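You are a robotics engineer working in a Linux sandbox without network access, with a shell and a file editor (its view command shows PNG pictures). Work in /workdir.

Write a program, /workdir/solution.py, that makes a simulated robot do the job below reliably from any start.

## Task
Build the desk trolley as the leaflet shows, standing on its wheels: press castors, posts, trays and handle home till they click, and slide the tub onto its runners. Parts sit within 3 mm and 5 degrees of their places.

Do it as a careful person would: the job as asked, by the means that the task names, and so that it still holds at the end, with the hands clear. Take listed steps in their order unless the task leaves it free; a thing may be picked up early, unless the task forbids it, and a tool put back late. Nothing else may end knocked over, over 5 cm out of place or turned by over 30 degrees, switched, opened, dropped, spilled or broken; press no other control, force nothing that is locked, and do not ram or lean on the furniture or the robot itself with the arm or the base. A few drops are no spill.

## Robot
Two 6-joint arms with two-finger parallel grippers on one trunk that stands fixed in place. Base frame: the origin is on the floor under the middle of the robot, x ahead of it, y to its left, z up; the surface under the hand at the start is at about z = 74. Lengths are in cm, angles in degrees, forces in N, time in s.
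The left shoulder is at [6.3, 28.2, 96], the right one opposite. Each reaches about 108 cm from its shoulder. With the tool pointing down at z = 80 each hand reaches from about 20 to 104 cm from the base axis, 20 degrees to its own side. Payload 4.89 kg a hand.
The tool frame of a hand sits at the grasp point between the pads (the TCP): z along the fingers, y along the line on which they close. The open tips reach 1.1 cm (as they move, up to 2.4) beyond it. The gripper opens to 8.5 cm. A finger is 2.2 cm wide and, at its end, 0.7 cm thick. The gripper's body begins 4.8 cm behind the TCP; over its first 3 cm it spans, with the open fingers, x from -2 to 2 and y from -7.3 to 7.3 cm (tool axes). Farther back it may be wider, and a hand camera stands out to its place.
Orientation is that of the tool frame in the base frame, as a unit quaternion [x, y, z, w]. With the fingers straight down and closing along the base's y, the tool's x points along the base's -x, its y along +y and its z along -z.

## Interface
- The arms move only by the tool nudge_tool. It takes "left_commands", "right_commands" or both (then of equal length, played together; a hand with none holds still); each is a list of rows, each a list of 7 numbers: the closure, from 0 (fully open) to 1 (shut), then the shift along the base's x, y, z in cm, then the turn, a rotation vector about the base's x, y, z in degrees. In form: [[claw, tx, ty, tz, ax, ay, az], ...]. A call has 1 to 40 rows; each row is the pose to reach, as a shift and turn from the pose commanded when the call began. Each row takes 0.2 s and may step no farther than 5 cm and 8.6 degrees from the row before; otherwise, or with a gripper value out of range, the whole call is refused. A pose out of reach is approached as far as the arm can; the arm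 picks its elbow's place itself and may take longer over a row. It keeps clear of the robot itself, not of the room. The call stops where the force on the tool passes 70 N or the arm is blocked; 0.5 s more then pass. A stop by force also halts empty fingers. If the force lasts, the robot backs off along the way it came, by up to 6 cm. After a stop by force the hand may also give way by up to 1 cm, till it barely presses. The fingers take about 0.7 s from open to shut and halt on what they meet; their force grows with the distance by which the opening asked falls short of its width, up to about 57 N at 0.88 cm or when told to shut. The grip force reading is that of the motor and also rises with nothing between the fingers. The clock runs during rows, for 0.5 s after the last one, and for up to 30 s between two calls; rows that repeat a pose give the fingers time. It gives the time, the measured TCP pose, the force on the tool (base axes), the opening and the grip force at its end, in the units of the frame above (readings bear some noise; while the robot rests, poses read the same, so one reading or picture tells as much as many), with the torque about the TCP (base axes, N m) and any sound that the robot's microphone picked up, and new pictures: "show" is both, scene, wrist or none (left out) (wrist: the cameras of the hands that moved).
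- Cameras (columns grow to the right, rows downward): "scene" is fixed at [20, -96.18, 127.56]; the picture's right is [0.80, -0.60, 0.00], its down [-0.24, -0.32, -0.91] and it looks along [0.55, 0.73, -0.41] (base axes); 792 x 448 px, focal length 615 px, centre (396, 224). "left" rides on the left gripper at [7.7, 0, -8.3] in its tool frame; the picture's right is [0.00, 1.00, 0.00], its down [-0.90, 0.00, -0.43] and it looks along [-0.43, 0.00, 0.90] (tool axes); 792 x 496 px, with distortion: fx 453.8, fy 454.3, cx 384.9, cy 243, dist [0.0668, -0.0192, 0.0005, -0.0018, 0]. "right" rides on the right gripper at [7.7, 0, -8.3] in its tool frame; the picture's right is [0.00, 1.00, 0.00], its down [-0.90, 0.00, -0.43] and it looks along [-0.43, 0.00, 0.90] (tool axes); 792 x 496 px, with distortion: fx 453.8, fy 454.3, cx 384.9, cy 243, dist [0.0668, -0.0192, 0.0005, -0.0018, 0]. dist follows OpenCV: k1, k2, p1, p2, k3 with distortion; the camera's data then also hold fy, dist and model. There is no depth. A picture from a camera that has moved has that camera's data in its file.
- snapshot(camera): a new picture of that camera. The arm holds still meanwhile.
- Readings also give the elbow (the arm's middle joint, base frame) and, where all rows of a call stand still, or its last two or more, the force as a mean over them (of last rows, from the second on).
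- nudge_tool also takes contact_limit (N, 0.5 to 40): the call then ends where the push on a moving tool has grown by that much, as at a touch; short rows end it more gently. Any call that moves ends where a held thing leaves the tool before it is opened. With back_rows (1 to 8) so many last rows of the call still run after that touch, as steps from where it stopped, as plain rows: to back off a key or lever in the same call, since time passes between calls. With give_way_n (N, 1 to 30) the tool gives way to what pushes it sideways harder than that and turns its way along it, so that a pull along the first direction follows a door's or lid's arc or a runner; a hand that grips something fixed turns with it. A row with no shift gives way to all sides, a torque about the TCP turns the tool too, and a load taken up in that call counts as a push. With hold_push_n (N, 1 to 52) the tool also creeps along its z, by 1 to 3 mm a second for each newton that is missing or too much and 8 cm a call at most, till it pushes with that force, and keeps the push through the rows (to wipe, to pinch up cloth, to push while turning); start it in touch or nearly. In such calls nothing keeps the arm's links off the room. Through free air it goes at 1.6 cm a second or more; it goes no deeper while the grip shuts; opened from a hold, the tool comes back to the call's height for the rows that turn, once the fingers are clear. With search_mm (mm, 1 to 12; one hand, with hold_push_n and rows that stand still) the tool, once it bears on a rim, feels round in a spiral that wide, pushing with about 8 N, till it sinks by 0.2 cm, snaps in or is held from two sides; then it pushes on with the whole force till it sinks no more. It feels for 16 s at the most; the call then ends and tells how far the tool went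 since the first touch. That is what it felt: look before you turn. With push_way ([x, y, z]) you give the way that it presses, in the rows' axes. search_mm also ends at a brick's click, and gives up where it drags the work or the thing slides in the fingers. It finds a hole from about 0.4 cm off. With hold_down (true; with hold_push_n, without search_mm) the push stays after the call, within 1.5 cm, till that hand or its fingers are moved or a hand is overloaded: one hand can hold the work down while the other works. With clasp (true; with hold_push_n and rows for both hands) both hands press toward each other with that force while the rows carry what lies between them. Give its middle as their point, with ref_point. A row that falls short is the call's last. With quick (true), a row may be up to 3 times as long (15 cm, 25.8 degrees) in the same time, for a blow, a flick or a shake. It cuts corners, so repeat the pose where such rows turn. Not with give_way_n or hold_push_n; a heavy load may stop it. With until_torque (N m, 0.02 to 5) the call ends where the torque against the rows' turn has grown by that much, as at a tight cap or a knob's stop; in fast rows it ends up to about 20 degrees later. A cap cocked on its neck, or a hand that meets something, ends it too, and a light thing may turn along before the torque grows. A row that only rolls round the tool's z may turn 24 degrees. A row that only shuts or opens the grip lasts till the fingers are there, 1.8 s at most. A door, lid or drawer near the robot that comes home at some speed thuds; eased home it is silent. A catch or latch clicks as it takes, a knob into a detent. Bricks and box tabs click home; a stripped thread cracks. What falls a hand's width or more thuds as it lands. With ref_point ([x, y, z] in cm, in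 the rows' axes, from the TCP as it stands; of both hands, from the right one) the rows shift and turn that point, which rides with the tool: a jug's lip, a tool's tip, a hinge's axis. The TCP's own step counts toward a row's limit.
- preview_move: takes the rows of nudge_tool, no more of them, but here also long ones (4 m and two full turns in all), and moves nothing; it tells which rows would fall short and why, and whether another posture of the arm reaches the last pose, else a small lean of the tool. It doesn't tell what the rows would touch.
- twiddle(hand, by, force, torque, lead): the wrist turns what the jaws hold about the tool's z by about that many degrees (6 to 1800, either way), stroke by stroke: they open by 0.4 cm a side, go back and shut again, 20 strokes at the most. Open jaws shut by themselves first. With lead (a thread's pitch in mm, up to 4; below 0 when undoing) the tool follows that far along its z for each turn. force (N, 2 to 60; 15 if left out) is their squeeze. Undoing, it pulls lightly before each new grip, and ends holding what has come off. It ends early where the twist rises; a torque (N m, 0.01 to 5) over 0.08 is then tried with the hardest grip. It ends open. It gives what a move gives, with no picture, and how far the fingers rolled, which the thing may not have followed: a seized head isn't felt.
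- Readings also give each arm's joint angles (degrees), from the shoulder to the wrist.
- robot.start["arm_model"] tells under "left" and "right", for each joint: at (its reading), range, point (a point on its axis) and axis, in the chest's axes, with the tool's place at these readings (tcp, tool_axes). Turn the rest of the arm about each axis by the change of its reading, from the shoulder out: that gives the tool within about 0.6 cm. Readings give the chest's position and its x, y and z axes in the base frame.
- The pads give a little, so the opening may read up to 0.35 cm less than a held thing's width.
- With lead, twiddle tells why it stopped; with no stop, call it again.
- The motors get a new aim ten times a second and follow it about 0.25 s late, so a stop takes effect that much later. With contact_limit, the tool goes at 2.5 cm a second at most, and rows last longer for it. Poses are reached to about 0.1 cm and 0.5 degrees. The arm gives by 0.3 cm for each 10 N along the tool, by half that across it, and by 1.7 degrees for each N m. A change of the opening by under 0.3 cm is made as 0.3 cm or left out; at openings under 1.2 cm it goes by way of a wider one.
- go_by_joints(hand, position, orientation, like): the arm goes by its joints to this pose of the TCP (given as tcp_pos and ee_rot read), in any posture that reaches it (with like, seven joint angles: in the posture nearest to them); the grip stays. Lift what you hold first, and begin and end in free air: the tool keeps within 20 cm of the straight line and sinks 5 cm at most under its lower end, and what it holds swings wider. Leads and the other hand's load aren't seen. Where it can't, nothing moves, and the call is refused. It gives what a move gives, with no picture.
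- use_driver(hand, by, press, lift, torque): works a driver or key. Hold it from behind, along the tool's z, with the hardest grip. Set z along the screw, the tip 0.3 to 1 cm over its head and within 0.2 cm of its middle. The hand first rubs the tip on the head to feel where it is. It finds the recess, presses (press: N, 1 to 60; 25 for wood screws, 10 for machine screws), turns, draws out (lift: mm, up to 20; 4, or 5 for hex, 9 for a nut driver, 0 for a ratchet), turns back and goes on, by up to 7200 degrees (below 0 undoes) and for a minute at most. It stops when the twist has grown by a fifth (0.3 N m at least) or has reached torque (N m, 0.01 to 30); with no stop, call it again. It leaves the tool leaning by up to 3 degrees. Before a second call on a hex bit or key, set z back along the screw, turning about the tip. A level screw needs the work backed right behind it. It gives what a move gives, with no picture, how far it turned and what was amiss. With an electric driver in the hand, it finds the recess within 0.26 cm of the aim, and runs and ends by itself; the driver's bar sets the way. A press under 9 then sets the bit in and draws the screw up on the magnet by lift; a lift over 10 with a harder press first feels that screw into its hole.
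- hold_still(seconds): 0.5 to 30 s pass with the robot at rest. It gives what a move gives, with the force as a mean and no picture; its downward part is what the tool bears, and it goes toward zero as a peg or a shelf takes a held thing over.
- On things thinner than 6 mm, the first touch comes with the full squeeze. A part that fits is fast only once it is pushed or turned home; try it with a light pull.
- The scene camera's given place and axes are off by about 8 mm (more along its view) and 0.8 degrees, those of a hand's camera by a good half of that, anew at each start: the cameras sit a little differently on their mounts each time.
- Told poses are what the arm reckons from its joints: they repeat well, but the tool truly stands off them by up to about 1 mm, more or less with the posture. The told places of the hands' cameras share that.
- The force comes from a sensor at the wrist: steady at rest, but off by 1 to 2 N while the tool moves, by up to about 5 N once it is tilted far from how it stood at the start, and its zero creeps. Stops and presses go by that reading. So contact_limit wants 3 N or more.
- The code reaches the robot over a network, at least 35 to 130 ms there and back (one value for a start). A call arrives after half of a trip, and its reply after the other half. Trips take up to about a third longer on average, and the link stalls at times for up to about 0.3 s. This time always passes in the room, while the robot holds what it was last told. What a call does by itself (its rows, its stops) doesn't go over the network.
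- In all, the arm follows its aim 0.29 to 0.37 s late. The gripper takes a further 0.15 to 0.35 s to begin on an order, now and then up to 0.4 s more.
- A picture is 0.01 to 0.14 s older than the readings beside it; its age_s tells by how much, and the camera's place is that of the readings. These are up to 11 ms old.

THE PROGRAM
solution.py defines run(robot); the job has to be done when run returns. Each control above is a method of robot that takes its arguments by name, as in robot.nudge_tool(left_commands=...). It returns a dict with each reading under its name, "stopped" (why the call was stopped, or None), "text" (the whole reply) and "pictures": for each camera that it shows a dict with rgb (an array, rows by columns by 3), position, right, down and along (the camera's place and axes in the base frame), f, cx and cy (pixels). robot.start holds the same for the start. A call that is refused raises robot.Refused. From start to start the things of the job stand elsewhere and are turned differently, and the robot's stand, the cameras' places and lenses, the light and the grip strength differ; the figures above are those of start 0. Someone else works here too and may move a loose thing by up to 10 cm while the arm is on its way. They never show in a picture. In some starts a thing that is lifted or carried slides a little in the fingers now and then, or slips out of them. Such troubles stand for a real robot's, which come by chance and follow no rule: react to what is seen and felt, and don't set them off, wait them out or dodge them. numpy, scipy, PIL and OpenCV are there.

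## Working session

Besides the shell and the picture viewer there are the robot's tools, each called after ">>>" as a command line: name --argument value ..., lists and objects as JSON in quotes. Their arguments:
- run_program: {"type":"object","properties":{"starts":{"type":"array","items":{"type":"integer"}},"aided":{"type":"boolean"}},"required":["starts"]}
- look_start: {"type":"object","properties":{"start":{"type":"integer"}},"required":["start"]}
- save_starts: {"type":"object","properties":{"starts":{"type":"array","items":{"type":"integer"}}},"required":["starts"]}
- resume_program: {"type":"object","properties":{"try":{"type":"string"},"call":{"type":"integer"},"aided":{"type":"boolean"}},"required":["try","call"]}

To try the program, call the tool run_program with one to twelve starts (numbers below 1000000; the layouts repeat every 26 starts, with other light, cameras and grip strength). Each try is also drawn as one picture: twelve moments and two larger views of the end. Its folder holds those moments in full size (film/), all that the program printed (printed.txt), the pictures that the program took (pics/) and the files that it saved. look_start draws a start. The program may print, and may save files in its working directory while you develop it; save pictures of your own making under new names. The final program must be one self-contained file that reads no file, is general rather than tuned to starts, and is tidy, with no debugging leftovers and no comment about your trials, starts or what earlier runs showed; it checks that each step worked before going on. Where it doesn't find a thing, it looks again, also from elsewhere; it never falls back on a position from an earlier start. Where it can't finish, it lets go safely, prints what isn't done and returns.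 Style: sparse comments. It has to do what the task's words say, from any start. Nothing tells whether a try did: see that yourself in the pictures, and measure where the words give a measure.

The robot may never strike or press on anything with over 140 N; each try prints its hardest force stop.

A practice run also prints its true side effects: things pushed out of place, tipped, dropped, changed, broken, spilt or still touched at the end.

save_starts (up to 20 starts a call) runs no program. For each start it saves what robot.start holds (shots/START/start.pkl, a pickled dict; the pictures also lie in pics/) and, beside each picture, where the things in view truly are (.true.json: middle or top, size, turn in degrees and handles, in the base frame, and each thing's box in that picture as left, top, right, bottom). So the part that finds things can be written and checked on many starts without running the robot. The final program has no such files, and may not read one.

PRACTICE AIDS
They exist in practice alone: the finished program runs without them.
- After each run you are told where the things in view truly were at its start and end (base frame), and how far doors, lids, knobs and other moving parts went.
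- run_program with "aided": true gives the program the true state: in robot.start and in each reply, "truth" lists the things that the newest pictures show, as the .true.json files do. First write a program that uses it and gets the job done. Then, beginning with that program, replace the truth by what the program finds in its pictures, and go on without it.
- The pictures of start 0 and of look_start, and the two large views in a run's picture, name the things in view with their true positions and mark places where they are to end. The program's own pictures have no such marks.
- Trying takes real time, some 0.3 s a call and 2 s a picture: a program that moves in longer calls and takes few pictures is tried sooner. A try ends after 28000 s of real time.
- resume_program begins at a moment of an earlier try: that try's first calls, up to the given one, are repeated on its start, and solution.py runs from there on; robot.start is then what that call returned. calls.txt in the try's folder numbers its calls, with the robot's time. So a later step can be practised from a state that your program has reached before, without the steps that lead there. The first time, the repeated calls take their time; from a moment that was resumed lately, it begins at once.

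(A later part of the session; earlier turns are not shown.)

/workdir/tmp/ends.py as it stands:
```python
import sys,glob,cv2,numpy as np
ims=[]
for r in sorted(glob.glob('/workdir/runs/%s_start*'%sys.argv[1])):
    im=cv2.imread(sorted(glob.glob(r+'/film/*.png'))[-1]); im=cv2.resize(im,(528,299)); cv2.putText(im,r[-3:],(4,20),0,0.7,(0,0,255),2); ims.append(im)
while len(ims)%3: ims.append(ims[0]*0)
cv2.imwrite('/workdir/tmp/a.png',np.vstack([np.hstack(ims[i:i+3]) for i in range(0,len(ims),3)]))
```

>>> run_program --starts '[430,431,432,433,434,435,436,437,438,439,440,441]'

```text
start 430: the program ran to its end; ended at 1704 s after 963 calls; force stops 0; side effects: none; picture: runs/086_start430/film.png
truly, at the start (base frame, cm): desk trolley base middle [86.5, -16.5, 75.3], turned -90.0 degrees; small hanging tub middle [87.2, -61.3, 75.8], turned -91.0 degrees; small castor middle [76.2, -23.2, 74.6], turned 9.0 degrees; small castor middle [72.9, -16.9, 74.7], turned -61.0 degrees; small castor middle [71.3, -8.1, 74.7], turned -116.0 degrees; small castor middle [74.5, -47.2, 74.6], turned 99.0 degrees; short post middle [70.8, 25.9, 79.5], turned -91.0 degrees; short post middle [70.8, 20.9, 79.5], turned -91.0 degrees; short post middle [70.7, 15.9, 79.5], turned -91.0 degrees; short post middle [70.6, 10.9, 79.5], turned -91.0 degrees; desk trolley shelf middle [101.6, 19.3, 75.3], turned -37.0 degrees; desk trolley top middle [93.7, -39.9, 75.8], turned 96.0 degrees; small push handle middle [100.7, -15.9, 75.7], turned 3.0 degrees; short post middle [76.2, 25.9, 79.5], turned -91.0 degrees; short post middle [76.2, 20.9, 79.5], turned -91.0 degrees; short post middle [76.1, 15.9, 79.5], turned -91.0 degrees
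truly, at the end (base frame, cm): desk trolley base middle [83.8, -16.1, 80.4], turned 89.0 degrees; small hanging tub middle [83.7, -16.2, 97.0], turned 89.0 degrees; small castor middle [78.1, -6.8, 78.2], turned 133.0 degrees; short post middle [78.1, -6.8, 95.5], turned -137.0 degrees; short post middle [78.0, -25.2, 95.5], turned -140.0 degrees; short post middle [78.1, -6.8, 85.4], turned -92.0 degrees; short post middle [78.0, -25.2, 85.4], turned 92.0 degrees; desk trolley shelf middle [83.8, -16.1, 90.5], turned -91.0 degrees; desk trolley top middle [83.8, -16.1, 100.1], turned 90.0 degrees; small push handle middle [83.8, -5.7, 104.4], turned 90.0 degrees; short post middle [89.4, -25.3, 95.5], turned -47.0 degrees; short post middle [89.4, -25.3, 85.4], turned -107.0 degrees; castor block middle [74.5, -37.0, 74.8], turned -90.0 degrees
truly, parts that move: small castor wheel turns from 0 (shut) to 360 (open) degrees: 2 at the start, -20.6 to 206 on the way, 206 at the end; small castor hood turns from 0 (shut) to 360 (open) degrees: 0.1 at the start, -209.4 to 108.2 on the way, -148.3 at the end; small castor hood turns from 0 (shut) to 360 (open) degrees: -112.2 at the start, -114 to -111.3 on the way, -114 at the end; small castor hood turns from 0 (shut) to 360 (open) degrees: 108.2 at the start, 100.4 to 108.2 on the way, 100.4 at the end; small castor hood turns from 0 (shut) to 360 (open) degrees: 108.4 at the start, 108.4 to 108.4 on the way, 108.4 at the end; small castor hood turns from 0 (shut) to 360 (open) degrees: -110.6 at the start, -110.6 to -110.6 on the way, -110.6 at the end; small castor hood turns from 0 (shut) to 360 (open) degrees: -112.8 at the start, -112.8 to -111.8 on the way, -112 at the end; small castor hood turns from 0 (shut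) to 360 (open) degrees: 104.3 at the start, 104.3 to 104.3 on the way, 104.3 at the end
the tub or the trolley is not where it was
The trolley is built.

start 431: the program ran to its end; ended at 1686 s after 925 calls; force stops 0; side effects: none; picture: runs/086_start431/film.png
truly, at the start (base frame, cm): desk trolley base middle [81.5, -11.5, 75.3], turned -90.0 degrees; small hanging tub middle [70.2, -52.6, 75.8], turned -83.0 degrees; small castor middle [93.1, -15.8, 74.7], turned -114.0 degrees; small castor middle [91.1, -25.5, 74.7], turned 54.0 degrees; small castor middle [65.5, -9.8, 74.7], turned 95.0 degrees; small castor middle [69.1, -21.6, 74.6], turned -69.0 degrees; short post middle [66.1, 33.6, 79.5], turned -78.0 degrees; short post middle [67.2, 28.7, 79.5], turned -78.0 degrees; short post middle [68.2, 23.8, 79.5], turned -78.0 degrees; short post middle [69.3, 18.9, 79.5], turned -78.0 degrees; desk trolley shelf middle [96.5, 29.2, 75.3], turned 53.0 degrees; desk trolley top middle [91.8, -49.9, 75.8], turned -16.0 degrees; small push handle middle [63.8, 5.1, 75.7], turned -163.0 degrees; short post middle [71.4, 34.7, 79.5], turned -78.0 degrees; short post middle [72.4, 29.8, 79.5], turned -78.0 degrees; short post middle [73.5, 24.9, 79.5], turned -78.0 degrees
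truly, at the end (base frame, cm): desk trolley base middle [79.4, -11.8, 80.4], turned 90.0 degrees; small hanging tub middle [79.4, -11.8, 97.0], turned -90.0 degrees; small castor middle [73.7, -2.6, 78.2], turned 137.0 degrees; small castor middle [73.8, -21.0, 78.2], turned -149.0 degrees; short post middle [73.7, -2.6, 95.5], turned 44.0 degrees; short post middle [85.2, -21.0, 95.5], turned 12.0 degrees; short post middle [73.7, -2.6, 85.4], turned 57.0 degrees; short post middle [85.2, -21.0, 85.4], turned 102.0 degrees; desk trolley shelf middle [79.4, -11.8, 90.5], turned 90.0 degrees; desk trolley top middle [79.4, -11.8, 100.1], turned -90.0 degrees; small push handle middle [79.5, -22.2, 104.4], turned -90.0 degrees; short post middle [73.8, -21.0, 85.4], turned -19.0 degrees; castor block middle [69.5, -32.0, 74.8], turned -90.0 degrees; post block middle [70.2, 26.7, 74.9], turned -78.0 degrees
The trolley is built.

start 432: the program ran to its end; ended at 1692 s after 940 calls; force stops 0; side effects: none; picture: runs/086_start432/film.png
truly, at the start (base frame, cm): desk trolley base middle [81.5, -11.5, 75.3], turned -90.0 degrees; small hanging tub middle [70.8, -52.1, 75.8], turned -101.0 degrees; small castor middle [69.5, -15.7, 74.7], turned 103.0 degrees; small castor middle [69.1, -4.8, 74.7], turned 105.0 degrees; small castor middle [62.0, -38.4, 74.7], turned -87.0 degrees; small castor middle [98.6, -12.6, 74.7], turned 139.0 degrees; short post middle [69.0, 30.2, 79.5], turned -82.0 degrees; short post middle [69.6, 25.2, 79.5], turned -82.0 degrees; short post middle [70.3, 20.3, 79.5], turned -82.0 degrees; short post middle [71.0, 15.3, 79.5], turned -82.0 degrees; desk trolley shelf middle [94.6, 28.6, 75.3],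 turned 22.0 degrees; desk trolley top middle [91.3, -46.0, 75.8], turned 112.0 degrees; small push handle middle [78.4, 4.7, 78.3], turned -86.0 degrees; short post middle [74.3, 30.9, 79.5], turned -82.0 degrees; short post middle [75.0, 25.9, 79.5], turned -82.0 degrees; short post middle [75.7, 21.0, 79.5], turned -82.0 degrees
truly, at the end (base frame, cm): desk trolley base middle [79.2, -11.6, 80.4], turned 91.0 degrees; small hanging tub middle [79.3, -11.7, 97.0], turned -89.0 degrees; small castor middle [73.3, -2.6, 78.2], turned 129.0 degrees; small castor middle [73.7, -21.0, 78.2], turned -141.0 degrees; short post middle [73.3, -2.6, 95.5], turned -8.0 degrees; short post middle [73.7, -21.0, 95.5], turned 53.0 degrees; short post middle [73.3, -2.6, 85.4], turned -139.0 degrees; short post middle [73.7, -21.0, 85.4], turned 69.0 degrees; desk trolley shelf middle [79.2, -11.6, 90.5], turned 91.0 degrees; desk trolley top middle [79.2, -11.6, 100.1], turned -89.0 degrees; small push handle middle [79.5, -22.0, 104.4], turned -89.0 degrees; short post middle [85.1, -20.7, 95.5], turned 160.0 degrees; short post middle [84.7, -2.3, 85.4], turned 54.0 degrees; short post middle [85.1, -20.7, 85.3], turned -52.0 degrees; castor block middle [69.5, -32.0, 74.8], turned -90.0 degrees
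the castor is not where it was
The trolley is built.

start 433: the program ran to its end; ended at 1520 s after 850 calls; force stops 0; side effects: none; picture: runs/086_start433/film.png
truly, at the start (base frame, cm): desk trolley base middle [86.5, -1.5, 75.3], turned -90.0 degrees; small hanging tub middle [73.9, -50.7, 75.8], turned -167.0 degrees; small castor middle [75.7, -3.7, 74.7], turned -77.0 degrees; small castor middle [77.5, -33.6, 74.7], turned -139.0 degrees; small castor middle [65.1, -23.4, 74.6], turned 19.0 degrees; small castor middle [70.1, 0.1, 74.7], turned -80.0 degrees; short post middle [71.2, 42.9, 79.5], turned -96.0 degrees; short post middle [70.7, 37.9, 79.5], turned -96.0 degrees; short post middle [70.2, 32.9, 79.5], turned -96.0 degrees; short post middle [69.7, 28.0, 79.5], turned -96.0 degrees; desk trolley shelf middle [98.2, 36.1, 75.3], turned 68.0 degrees; desk trolley top middle [95.1, -29.7, 75.8], turned -22.0 degrees; small push handle middle [101.7, 9.6, 75.7], turned -22.0 degrees; short post middle [76.6, 42.3, 79.5], turned -96.0 degrees; short post middle [76.1, 37.4, 79.5], turned -96.0 degrees; short post middle [75.6, 32.4, 79.5], turned -96.0 degrees
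truly, at the end (base frame, cm): desk trolley base middle [84.1, -1.1, 80.4], turned 90.0 degrees; small hanging tub middle [84.0, -1.0, 97.0], turned 90.0 degrees; small castor middle [78.4, 8.1, 78.2], turned 138.0 degrees; small castor middle [78.4, -10.3, 78.2], turned -134.0 degrees; short post middle [78.4, 8.1, 95.5], turned -95.0 degrees; short post middle [78.4, 8.1, 85.4], turned -21.0 degrees; short post middle [89.8, 8.1, 85.4], turned 69.0 degrees; desk trolley shelf middle [84.1, -1.1, 90.5], turned 90.0 degrees; desk trolley top middle [84.1, -1.1, 100.1], turned -90.0 degrees; small push handle middle [84.1, -11.5, 104.4], turned -90.0 degrees; short post middle [78.4, -10.3, 95.5], turned -20.0 degrees; short post middle [89.8, -10.3, 95.5], turned -20.0 degrees; short post middle [78.4, -10.3, 85.4], turned 173.0 degrees; short post middle [89.8, -10.3, 85.4], turned -49.0 degrees; post block middle [73.2, 35.2, 74.9], turned -96.0 degrees
The trolley is built.

start 434: the program ran to its end; ended at 1612 s after 914 calls; force stops 0; side effects: none; picture: runs/086_start434/film.png
truly, at the start (base frame, cm): desk trolley base middle [81.5, -11.5, 75.3], turned -90.0 degrees; small hanging tub middle [73.2, -50.0, 75.8], turned -88.0 degrees; small castor middle [79.3, -33.7, 74.7], turned -97.0 degrees; small castor middle [65.5, -13.0, 74.7], turned 63.0 degrees; small castor middle [63.9, -6.4, 74.7], turned 16.0 degrees; small castor middle [68.5, -20.6, 74.7], turned 92.0 degrees; short post middle [67.1, 28.2, 79.5], turned -100.0 degrees; short post middle [66.3, 23.2, 79.5], turned -100.0 degrees; short post middle [65.5, 18.3, 79.5], turned -100.0 degrees; short post middle [64.6, 13.4, 79.5], turned -100.0 degrees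; desk trolley shelf middle [92.6, 24.6, 75.3], turned -149.0 degrees; desk trolley top middle [92.0, -49.7, 75.8], turned 79.0 degrees; small push handle middle [96.7, -10.6, 75.7], turned -163.0 degrees; short post middle [72.5, 27.3, 79.5], turned -100.0 degrees; short post middle [71.6, 22.3, 79.5], turned -100.0 degrees; short post middle [70.8, 17.4, 79.5], turned -100.0 degrees
truly, at the end (base frame, cm): desk trolley base middle [78.9, -10.7, 80.4], turned 93.0 degrees; small castor middle [73.8, -20.2, 78.2], turned -129.0 degrees; small castor middle [72.7, -1.8, 78.2], turned 143.0 degrees; short post middle [73.7, -20.2, 95.5], turned 100.0 degrees; short post middle [72.7, -1.8, 85.4], turned -53.0 degrees; short post middle [73.8, -20.2, 85.4], turned 6.0 degrees; desk trolley shelf middle [78.9, -10.7, 90.5], turned -87.0 degrees; desk trolley top middle [78.9, -10.7, 100.1], turned -87.0 degrees; small push handle middle [79.5, -21.1, 104.4], turned -87.0 degrees; short post middle [84.1, -1.2, 85.4], turned -96.0 degrees; castor block middle [69.5, -32.0, 74.8], turned -90.0 degrees; post block middle [68.6, 20.3, 74.9], turned -100.0 degrees
truly, parts that move: small castor wheel turns from 0 (shut) to 360 (open) degrees: -0.2 at the start, -1 to -0.2 on the way, -1 at the end; small castor hood turns from 0 (shut) to 360 (open) degrees: 13.8 at the start, -123.8 to 107.5 on the way, 3.3 at the end
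the handle is not where it was
The trolley is built.

start 435: the program ran to its end; ended at 1469 s after 824 calls; force stops 0; side effects: none; picture: runs/086_start435/film.png
truly, at the start (base frame, cm): desk trolley base middle [81.5, -11.5, 75.3], turned -90.0 degrees; small hanging tub middle [69.4, -57.5, 75.8], turned 13.0 degrees; small castor middle [71.4, -46.4, 74.6], turned -30.0 degrees; small castor middle [63.0, -42.7, 74.7], turned 131.0 degrees; small castor middle [85.7, -31.9, 74.7], turned 105.0 degrees; small castor middle [69.3, -19.8, 74.7], turned -113.0 degrees; short post middle [67.7, 27.1, 79.5], turned -91.0 degrees; short post middle [67.6, 22.1, 79.5], turned -91.0 degrees; short post middle [67.5, 17.1, 79.5], turned -91.0 degrees; short post middle [67.4, 12.1, 79.5], turned -91.0 degrees; desk trolley shelf middle [97.8, 22.6, 75.3], turned 90.0 degrees; desk trolley top middle [87.8, -46.1, 75.8], turned 93.0 degrees; small push handle middle [83.9, 4.1, 75.7], turned -92.0 degrees; short post middle [73.1, 27.0, 79.5], turned -91.0 degrees; short post middle [73.0, 22.0, 79.5], turned -91.0 degrees; short post middle [72.9, 17.0, 79.5], turned -91.0 degrees
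truly, at the end (base frame, cm): desk trolley base middle [79.5, -14.3, 80.4], turned 71.0 degrees; small hanging tub middle [79.5, -14.4, 97.0], turned 71.0 degrees; small castor middle [71.2, -21.2, 78.2], turned -156.0 degrees; small castor middle [77.0, -3.8, 78.2], turned 117.0 degrees; short post middle [77.1, -3.8, 95.5], turned 161.0 degrees; short post middle [77.0, -3.8, 85.4], turned 130.0 degrees; desk trolley shelf middle [79.5, -14.3, 90.5], turned 71.0 degrees; desk trolley top middle [79.5, -14.3, 100.1], turned -109.0 degrees; small push handle middle [76.2, -24.2, 104.4], turned -109.0 degrees; short post middle [71.2, -21.2, 95.5], turned -32.0 degrees; short post middle [71.2, -21.2, 85.4], turned -35.0 degrees; castor block middle [69.5, -32.0, 74.8], turned -90.0 degrees; small castor hood middle [70.6, -20.8, 76.2], turned to 64.5 degrees (shut 0.0, open 360.0)
truly, parts that move: small castor wheel turns from 0 (shut) to 360 (open) degrees: -0.8 at the start, -21.3 to 78.4 on the way, 25.9 at the end; small castor hood turns from 0 (shut) to 360 (open) degrees: 0 at the start, -162.7 to 106.2 on the way, 64.5 at the end; small castor hood turns from 0 (shut) to 360 (open) degrees: 101.9 at the start, 101.9 to 101.9 on the way, 101.9 at the end; small castor hood turns from 0 (shut) to 360 (open) degrees: 15.5 at the start, 15.5 to 15.5 on the way, 15.5 at the end; small castor hood turns from 0 (shut) to 360 (open) degrees: 18.8 at the start, 18.8 to 18.8 on the way, 18.8 at the end; small castor hood turns from 0 (shut) to 360 (open) degrees: 106 at the start, 106 to 106 on the way, 106 at the end; small castor hood turns from 0 (shut) to 360 (open) degrees: 73.4 at the start, 73.4 to 73.4 on the way, 73.4 at the end; small castor hood turns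 from 0 (shut) to 360 (open) degrees: 2.8 at the start, 2.8 to 2.8 on the way, 2.8 at the end
The trolley is built.

start 436: the program ran to its end; ended at 1599 s after 860 calls; force stops 0; side effects: none; picture: runs/086_start436/film.png
truly, at the start (base frame, cm): desk trolley base middle [76.5, -11.5, 75.3], turned -90.0 degrees; small hanging tub middle [66.3, -52.5, 75.8], turned 91.0 degrees; small castor middle [59.5, -41.2, 74.7], turned -6.0 degrees; small castor middle [65.8, -12.7, 74.7], turned -162.0 degrees; small castor middle [59.8, -15.8, 74.7], turned 167.0 degrees; small castor middle [69.3, -41.3, 74.7], turned 175.0 degrees; short post middle [59.7, 27.4, 79.5], turned -84.0 degrees; short post middle [60.1, 22.4, 79.5], turned -84.0 degrees; short post middle [60.6, 17.4, 79.5], turned -84.0 degrees; short post middle [61.1, 12.4, 79.5], turned -84.0 degrees; desk trolley shelf middle [91.8, 31.9, 75.3], turned -159.0 degrees; desk trolley top middle [88.8, -51.1, 75.8], turned -13.0 degrees; small push handle middle [85.5, 12.0, 75.7], turned -56.0 degrees; short post middle [65.0, 27.9, 79.5], turned -84.0 degrees; short post middle [65.5, 22.9, 79.5], turned -84.0 degrees; short post middle [66.0, 17.9, 79.5], turned -84.0 degrees
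truly, at the end (base frame, cm): desk trolley base middle [74.4, -11.4, 80.4], turned 92.0 degrees; small castor middle [68.5, -2.3, 78.2], turned 137.0 degrees; small castor middle [69.0, -20.7, 78.2], turned -134.0 degrees; short post middle [68.5, -2.3, 95.5], turned 66.0 degrees; short post middle [68.5, -2.3, 85.4], turned -82.0 degrees; short post middle [69.0, -20.7, 85.4], turned -127.0 degrees; desk trolley shelf middle [74.4, -11.4, 90.5], turned -88.0 degrees; desk trolley top middle [74.4, -11.4, 100.1], turned -89.0 degrees; small push handle middle [74.7, -21.8, 104.4], turned -89.0 degrees; short post middle [80.4, -20.4, 95.5], turned 68.0 degrees; short post middle [80.4, -20.4, 85.4], turned -9.0 degrees; castor block middle [64.5, -32.0, 74.8], turned -90.0 degrees; post block middle [63.1, 20.2, 74.9], turned -84.0 degrees; small castor hood middle [68.5, -20.2, 76.2], turned to 88.7 degrees (shut 0.0, open 360.0); small castor wheel middle [68.3, -20.1, 75.5], turned to 118.1 degrees (shut 0.0, open 360.0)
truly, parts that move: small castor hood turns from 0 (shut) to 360 (open) degrees: 0 at the start, -127.4 to 99.3 on the way, 88.7 at the end; small castor wheel turns from 0 (shut) to 360 (open) degrees: -0.2 at the start, -1 to 120.4 on the way, 118.1 at the end; small castor hood turns from 0 (shut) to 360 (open) degrees: 11 at the start, 11 to 11 on the way, 11 at the end; small castor hood turns from 0 (shut) to 360 (open) degrees: 99.3 at the start, 99.3 to 99.3 on the way, 99.3 at the end; small castor hood turns from 0 (shut) to 360 (open) degrees: 5.8 at the start, 5.8 to 5.8 on the way, 5.8 at the end; small castor hood turns from 0 (shut) to 360 (open) degrees: 97.8 at the start, 97.8 to 97.8 on the way, 97.8 at the end; small castor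 hood turns from 0 (shut) to 360 (open) degrees: -108.5 at the start, -108.5 to -108.5 on the way, -108.5 at the end; small castor hood turns from 0 (shut) to 360 (open) degrees: -30.7 at the start, -38.3 to -30.7 on the way, -38.1 at the end
the fingers missed the shelf
The trolley is built.

start 437: the program ran to its end; ended at 1528 s after 875 calls; force stops 0; side effects: none; picture: runs/086_start437/film.png
truly, at the start (base frame, cm): desk trolley base middle [86.5, -21.5, 75.3], turned -90.0 degrees; small hanging tub middle [78.6, -57.2, 75.8], turned 92.0 degrees; small castor middle [84.0, -43.9, 74.7], turned 122.0 degrees; small castor middle [97.5, -14.0, 74.7], turned -35.0 degrees; small castor middle [88.1, -39.6, 74.7], turned -134.0 degrees; small castor middle [68.7, -20.1, 74.7], turned 91.0 degrees; short post middle [74.6, 20.9, 79.5], turned -95.0 degrees; short post middle [74.2, 15.9, 79.5], turned -95.0 degrees; short post middle [73.8, 11.0, 79.5], turned -95.0 degrees; short post middle [73.3, 6.0, 79.5], turned -95.0 degrees; desk trolley shelf middle [91.6, 15.0, 75.3], turned -92.0 degrees; desk trolley top middle [101.5, -51.2, 75.8], turned -64.0 degrees; small push handle middle [86.5, -5.7, 75.9], turned 96.0 degrees; short post middle [80.0, 20.5, 79.5], turned -95.0 degrees; short post middle [79.6, 15.5, 79.5], turned -95.0 degrees; short post middle [79.1, 10.5, 79.5], turned -95.0 degrees
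truly, at the end (base frame, cm): desk trolley base middle [83.6, -20.3, 80.4], turned 90.0 degrees; small hanging tub middle [83.5, -20.4, 97.0], turned 90.0 degrees; small castor middle [77.8, -11.1, 78.2], turned 142.0 degrees; short post middle [77.8, -11.1, 95.5], turned 40.0 degrees; short post middle [77.9, -29.5, 95.5], turned 86.0 degrees; short post middle [77.8, -11.1, 85.4], turned -62.0 degrees; short post middle [77.9, -29.5, 85.4], turned -125.0 degrees; desk trolley shelf middle [83.6, -20.3, 90.5], turned -90.0 degrees; desk trolley top middle [83.6, -20.3, 100.1], turned -90.0 degrees; small push handle middle [83.6, -30.7, 104.4], turned -90.0 degrees; short post middle [89.3, -29.5, 95.5], turned -80.0 degrees; short post middle [89.3, -29.5, 85.4], turned -156.0 degrees; castor block middle [74.5, -42.0, 74.8], turned -90.0 degrees
the tub slipped out of the fingers
The trolley is built.

start 438: the program ran to its end; ended at 1004 s after 579 calls; force stops 0; side effects: dt base on the floor; dt castor1 on the floor; dt castor2 on the floor; dt castor3 on the floor; dt castor4 on the floor; picture: runs/086_start438/film.png
truly, at the start (base frame, cm): desk trolley base middle [76.5, -16.5, 75.3], turned -90.0 degrees; small hanging tub middle [66.3, -62.2, 75.8], turned -152.0 degrees; small castor middle [62.6, -23.1, 74.7], turned 59.0 degrees; small castor middle [61.0, -27.6, 74.7], turned -142.0 degrees; small castor middle [57.3, -47.7, 74.7], turned -103.0 degrees; small castor middle [58.2, -1.4, 74.7], turned -70.0 degrees; short post middle [62.6, 28.5, 79.5], turned -89.0 degrees; short post middle [62.7, 23.5, 79.5], turned -89.0 degrees; short post middle [62.7, 18.5, 79.5], turned -89.0 degrees; short post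 middle [62.8, 13.5, 79.5], turned -89.0 degrees; desk trolley shelf middle [85.6, 21.6, 75.3], turned 117.0 degrees; desk trolley top middle [91.8, -54.3, 75.8], turned 83.0 degrees; small push handle middle [76.1, -0.9, 78.3], turned -86.0 degrees; short post middle [68.0, 28.6, 79.5], turned -89.0 degrees; short post middle [68.1, 23.6, 79.5], turned -89.0 degrees; short post middle [68.1, 18.6, 79.5], turned -89.0 degrees
truly, at the end (base frame, cm): small hanging tub middle [66.3, -62.2, 75.8], turned -152.0 degrees; short post middle [62.6, 28.5, 79.5], turned -89.0 degrees; short post middle [62.7, 23.5, 79.5], turned -89.0 degrees; short post middle [62.7, 18.5, 79.5], turned -89.0 degrees; short post middle [62.8, 13.5, 79.5], turned -89.0 degrees; desk trolley shelf middle [85.6, 21.6, 75.3], turned 117.0 degrees; desk trolley top middle [91.8, -54.3, 75.8], turned 83.0 degrees; small push handle middle [68.1, -27.4, 74.9], turned -90.0 degrees; short post middle [68.0, 28.6, 79.5], turned -89.0 degrees; short post middle [68.1, 23.6, 79.5], turned -89.0 degrees; short post middle [68.1, 18.6, 79.5], turned -89.0 degrees; short post middle [68.2, 13.6, 79.5], turned -89.0 degrees; castor block middle [64.5, -37.0, 74.8], turned -90.0 degrees; post block middle [65.4, 21.1, 74.9], turned -89.0 degrees
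truly, parts that move: small castor wheel turns from 0 (shut) to 360 (open) degrees: -1 at the start, -16.9 to 90.1 on the way, 29.7 at the end; small castor hood turns from 0 (shut) to 360 (open) degrees: 0 at the start, -97.5 to 2.9 on the way, -97.5 at the end
the fingers missed the castor
the castor slipped out of the fingers
the castor slipped out of the fingers
the base slipped out of the fingers
the base is not where it was
the trolley is not in view
the trolley is not in view
the trolley is not in view
the trolley is not in view
the trolley is not in view
Not done: 8 x post, 1 x shelf, 1 x top, 1 x handle, 1 x tub

start 439: the program ran to its end; ended at 1672 s after 941 calls; force stops 0; side effects: none; picture: runs/086_start439/film.png
truly, at the start (base frame, cm): desk trolley base middle [86.5, -21.5, 75.3], turned -90.0 degrees; small hanging tub middle [88.9, -67.5, 75.8], turned -9.0 degrees; small castor middle [93.1, -48.3, 74.7], turned 156.0 degrees; small castor middle [89.3, -37.2, 74.7], turned -61.0 degrees; small castor middle [71.0, -22.7, 74.7], turned 36.0 degrees; small castor middle [98.1, -36.1, 74.7], turned -30.0 degrees; short post middle [76.6, 17.6, 79.5], turned -88.0 degrees; short post middle [76.8, 12.6, 79.5], turned -88.0 degrees; short post middle [76.9, 7.6, 79.5], turned -88.0 degrees; short post middle [77.0, 2.6, 79.5], turned -88.0 degrees; desk trolley shelf middle [98.5, 17.3, 75.3], turned 77.0 degrees; desk trolley top middle [109.0, -49.5, 75.8], turned -89.0 degrees; small push handle middle [100.8, -15.7, 75.7], turned -151.0 degrees; short post middle [82.0, 17.8, 79.5], turned -88.0 degrees; short post middle [82.2, 12.8, 79.5], turned -88.0 degrees; short post middle [82.3, 7.8, 79.5], turned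 -88.0 degrees
truly, at the end (base frame, cm): desk trolley base middle [84.7, -20.9, 80.4], turned 91.0 degrees; small hanging tub middle [84.6, -20.9, 97.0], turned 92.0 degrees; small castor middle [79.2, -30.3, 78.2], turned -138.0 degrees; small castor middle [78.8, -11.9, 78.2], turned 136.0 degrees; short post middle [78.8, -11.9, 95.5], turned -13.0 degrees; short post middle [79.2, -30.3, 95.5], turned 120.0 degrees; short post middle [78.8, -11.9, 85.4], turned -71.0 degrees; short post middle [79.2, -30.3, 85.4], turned -118.0 degrees; desk trolley shelf middle [84.7, -20.9, 90.5], turned 91.0 degrees; desk trolley top middle [84.7, -20.9, 100.1], turned -89.0 degrees; small push handle middle [84.9, -31.3, 104.4], turned -89.0 degrees; short post middle [90.6, -30.0, 95.5], turned -41.0 degrees; short post middle [90.6, -30.0, 85.4], turned -133.0 degrees; castor block middle [74.5, -42.0, 74.8], turned -90.0 degrees
the fingers missed the castor
The trolley is built.

start 440: the program ran to its end; ended at 1611 s after 904 calls; force stops 0; side effects: none; picture: runs/086_start440/film.png
truly, at the start (base frame, cm): desk trolley base middle [76.5, -1.5, 75.3], turned -90.0 degrees; small hanging tub middle [65.2, -46.6, 75.8], turned -174.0 degrees; small castor middle [65.5, -4.9, 74.7], turned -74.0 degrees; small castor middle [59.2, -3.9, 74.7], turned -77.0 degrees; small castor middle [70.9, -31.7, 74.6], turned 98.0 degrees; small castor middle [62.6, -11.1, 74.7], turned 86.0 degrees; short post middle [61.3, 43.1, 79.5], turned -84.0 degrees; short post middle [61.8, 38.2, 79.5], turned -84.0 degrees; short post middle [62.3, 33.2, 79.5], turned -84.0 degrees; short post middle [62.8, 28.2, 79.5], turned -84.0 degrees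; desk trolley shelf middle [89.7, 28.2, 75.3], turned 134.0 degrees; desk trolley top middle [85.4, -31.3, 75.8], turned -93.0 degrees; small push handle middle [67.6, 19.3, 78.3], turned -87.0 degrees; short post middle [66.7, 43.7, 79.5], turned -84.0 degrees; short post middle [67.2, 38.7, 79.5], turned -84.0 degrees; short post middle [67.7, 33.7, 79.5], turned -84.0 degrees
truly, at the end (base frame, cm): desk trolley base middle [74.9, 0.2, 80.4], turned 90.0 degrees; small hanging tub middle [74.9, 0.2, 97.0], turned -90.0 degrees; small castor middle [80.6, -9.1, 78.2], turned -16.0 degrees; small castor middle [69.2, -9.0, 78.2], turned -134.0 degrees; short post middle [69.3, 9.4, 95.5], turned -116.0 degrees; short post middle [80.7, 9.3, 95.5], turned -129.0 degrees; short post middle [69.3, 9.4, 85.4], turned -26.0 degrees; short post middle [80.7, 9.3, 85.4], turned 36.0 degrees; desk trolley shelf middle [74.9, 0.2, 90.5], turned 90.0 degrees; desk trolley top middle [74.9, 0.2, 100.1], turned -90.0 degrees; small push handle middle [74.9, -10.3, 104.4], turned -90.0 degrees; short post middle [69.2, -9.0, 95.5], turned 127.0 degrees; short post middle [69.2, -9.0, 85.4], turned 19.0 degrees; short post middle [80.6, -9.1, 85.4], turned -99.0 degrees; post block middle [64.7, 36.0, 74.9], turned -84.0 degrees; castor block middle [64.5, -22.0, 74.8], turned -90.0 degrees
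truly, parts that move: small castor hood turns from 0 (shut) to 360 (open) degrees: -0.1 at the start, -128.9 to 112.9 on the way, 2.5 at the end; small castor wheel turns from 0 (shut) to 360 (open) degrees: -20.7 at the start, -20.7 to 128.2 on the way, 128.2 at the end
The trolley is built.

start 441: the program ran to its end; ended at 1770 s after 934 calls; force stops 0; side effects: none; picture: runs/086_start441/film.png
truly, at the start (base frame, cm): desk trolley base middle [86.5, -16.5, 75.3], turned -90.0 degrees; small hanging tub middle [76.7, -53.6, 75.8], turned 10.0 degrees; small castor middle [71.2, -20.8, 74.7], turned -144.0 degrees; small castor middle [98.4, -11.3, 74.7], turned -15.0 degrees; small castor middle [67.3, -24.7, 74.7], turned 133.0 degrees; small castor middle [96.8, -31.2, 74.7], turned -28.0 degrees; short post middle [76.3, 29.3, 79.5], turned -100.0 degrees; short post middle [75.5, 24.4, 79.5], turned -100.0 degrees; short post middle [74.6, 19.4, 79.5], turned -100.0 degrees; short post middle [73.8, 14.5, 79.5], turned -100.0 degrees; desk trolley shelf middle [98.9, 17.8, 75.3], turned -177.0 degrees; desk trolley top middle [100.5, -53.6, 75.8], turned -50.0 degrees; small push handle middle [72.4, -7.9, 75.7], turned 45.0 degrees; short post middle [81.6, 28.4, 79.5], turned -100.0 degrees; short post middle [80.8, 23.5, 79.5], turned -100.0 degrees; short post middle [80.0, 18.5, 79.5], turned -100.0 degrees
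truly, at the end (base frame, cm): desk trolley base middle [84.7, -15.8, 80.4], turned 90.0 degrees; small hanging tub middle [84.6, -15.8, 97.0], turned -90.0 degrees; small castor middle [78.9, -6.6, 78.2], turned 127.0 degrees; short post middle [78.9, -6.6, 95.5], turned -41.0 degrees; short post middle [78.9, -6.6, 85.4], turned -54.0 degrees; short post middle [79.0, -25.0, 85.4], turned 49.0 degrees; desk trolley shelf middle [84.7, -15.8, 90.5], turned 90.0 degrees; desk trolley top middle [84.7, -15.8, 100.1], turned -90.0 degrees; small push handle middle [84.7, -26.2, 104.4], turned -90.0 degrees; short post middle [90.3, -6.5, 95.5], turned 126.0 degrees; short post middle [79.0, -25.0, 95.5], turned 96.0 degrees; short post middle [90.3, -6.6, 85.4], turned -174.0 degrees; short post middle [90.4, -25.0, 85.4], turned -98.0 degrees; castor block middle [74.5, -37.0, 74.8], turned -90.0 degrees
the top is not where it was
The trolley is built.
```

```bash
cd /workdir; sed -n '/== step 5/,$p' runs/086_start438/log.txt | cut -c1-200 | head -40; python3 tmp/ends.py 086; grep -h 'locate_tub' runs/086_start43[46]/log.txt | cut -c1-150
```

```text
[354 p98 85s] == step 5 wall 639
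[354 p98 85s] turn_over
[354 p98 85s] clear_way
[354 p98 85s] carry_base  
[354 p98 85s] drag 
[354 p98 85s] rub base(76.71 -16.76 76.64 y91.1 t179.8)  
[361 p99 85s]    approach -> right base(76.79 -16.64 76.64 y90.7 t179.8) G(w6.0 o6.0 c0.00) tool (76.77 -16.63 79.10 y90.5 t179.6) pics [98] scores [0.91]
[364 p99 85s]    bear_on -> (76.81 -16.62 78.48 y90.5 t179.9) [-1.7 -1.4  8.2]
[369 p100 85s]    locate_trolley -> base(58.64 -16.77 76.67 y90.4 t179.8) pics [99] scores [0.95]
[369 p100 85s] clear_way
[369 p100 85s] carry_base  
[379 p101 87s]    approach -> left base(58.60 -16.77 76.69 y89.1 t179.8) G(w2.5 o4.6 c0.30) tool (51.52 -16.44 75.32 y-97.3 t89.7) pics [100] scores [0.84]
[381 p101 87s]    close -> 2.55
[384 p101 87s]    STOP row 18 (left hand): the held th [59.32, -15.95, 87.96] [-3.2, 0.3, -6.1]
[384 p101 87s]    heard: thud
[384 p101 87s]    travel left (60.57 -16.48 84.34 y-97.4 t89.7) -> (58.59 -15.74 90.35 y86.4 t90.3) [-0.65 -0.63] other (45.96 -46.01 103.96 y-170.1 t170.0)
[384 p101 87s] !! carry_base the base slipped out of the fingers pics [100] scores [0.84]
[384 p101 87s] recover
[414 p113 93s]    take_stock -> base(66.74 -5.87 76.60 y89.0 t180.0) shelf(85.56 21.56 74.00 y116.8 t0.1) top(91.87 -54.37 75.11 y82.9 t0.1) tub(66.37 -62.24 74.05 y28.4 t0.0) handle(76.02 0.20 75.91 
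[414 p113 93s] turn_over
[414 p113 93s] clear_way
[414 p113 94s] clear_away handle(76.02 0.20 75.91 y-85.5 t0.2) lane(54.60 -5.87 74.00 y0.0 t0.0)
[422 p116 95s]    examine -> handle(76.02 0.30 75.93 y-85.7 t0.5) pics [114, 115, 113] scores [0.6]
[430 p117 95s]    approach -> left handle(76.00 0.36 76.01 y-86.6 t0.7) G(w2.0 o3.4 c0.42) tool (81.63 1.20 78.53 y93.5 t165.7) pics [116] scores [0.78]
[432 p117 95s]    close -> 2.04
[433 p117 95s] put_aside left  None
[433 p117 96s] set_down left (67.93 -24.50 75.16 y-86.6 t0.7)
[436 p117 96s]    STOP row 12 (left hand): touch; the  [73.6, -23.67, 77.8] [0.1, -0.5, 0.1]
[436 p117 96s]    relax (73.59 -23.71 77.92 y93.5 t166.0) [ 0.4 -1.6  0.9] True
[440 p117 96s] carry_base  
[440 p117 97s] drag 
[440 p117 97s] rub base(66.74 -5.87 76.60 y89.0 t180.0)  
[445 p117 97s]    SHORT left (73.50 -22.26 83.74 y93.5 t166.0) -> (66.74 -5.87 85.09 y89.0 t180.0) at (66.85 -5.87 85.96 y89.2 t179.1) other (45.94 -46.03 104.02 y-169.9 t170.0)
[446 p118 97s] !! approach the base is not where it was pics [117] scores [0.11]
[446 p118 97s] recover
[447 p118 97s]    heard: thud, thud, thud
[448 p118 97s]    SHORT left (66.85 -5.87 85.96 y89.2 t179.1) -> (46.00 46.00 104.00 y170.0 t170.0) at (45.90 45.97 103.10 y170.0 t170.0) other (45.98 -46.02 104.00 y-169.9 t170.0)
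[474 p130 103s] !! take_stock the trolley is not in view pics [118, 119, 124] scores [0.16]
[474 p130 103s] recover
[500 p142 109s] !! take_stock the trolley is not in view pics [131, 130, 136] scores [0.15]
[897 p165 102s]    locate_tub -> (0.08 -5.20 0.17 y-0.2 t0.0) base(78.86 -10.74 79.14 y-86.7 t0.2) pics [163, 164] scores [0.84, 0.67]
[909 p167 103s]    locate_tub -> (0.04 -0.03 0.03 y0.0 t0.1) base(78.86 -10.72 79.16 y-86.8 t0.3) pics [165, 166] scores [0.77, 0.64]
[843 p153 97s]    locate_tub -> (-0.07 -5.11 0.07 y-0.3 t0.1) base(74.43 -11.37 79.22 y-88.3 t0.2) pics [151, 152] scores [0.69, 0.72]
[855 p155 98s]    locate_tub -> (-0.10 0.04 0.02 y0.2 t0.1) base(74.45 -11.39 79.29 y-88.4 t0.1) pics [153, 154] scores [0.77, 0.68]
```

```bash
cd /workdir/tmp; cp a.png ends.png; python3 pv.py 086_start438 100 101 105 110 114 117 -c 3 -s 0.7 -raw | tail -3; sed -n '/== step 5/,$p' ../runs/086_start438/log.txt | grep take_stock | head -1; cat ends.py
```

```text
[414 p113 93s]    take_stock -> base(66.74 -5.87 76.60 y89.0 t180.0) shelf(85.56 21.56 74.00 y116.8 t0.1) top(91.87 -54.37 75.11 y82.9 t0.1) tub(66.37 -62.24 74.05 y28.4 t0.0) handle(76.02 0.20 75.91 y-85.5 t0.2) 3 8
import sys,glob,cv2,numpy as np
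ims=[]
for r in sorted(glob.glob('/workdir/runs/%s_start*'%sys.argv[1])):
    im=cv2.imread(sorted(glob.glob(r+'/film/*.png'))[-1]); im=cv2.resize(im,(528,299)); cv2.putText(im,r[-3:],(4,20),0,0.7,(0,0,255),2); ims.append(im)
while len(ims)%3: ims.append(ims[0]*0)
cv2.imwrite('/workdir/tmp/a.png',np.vstack([np.hstack(ims[i:i+3]) for i in range(0,len(ims),3)]))
```

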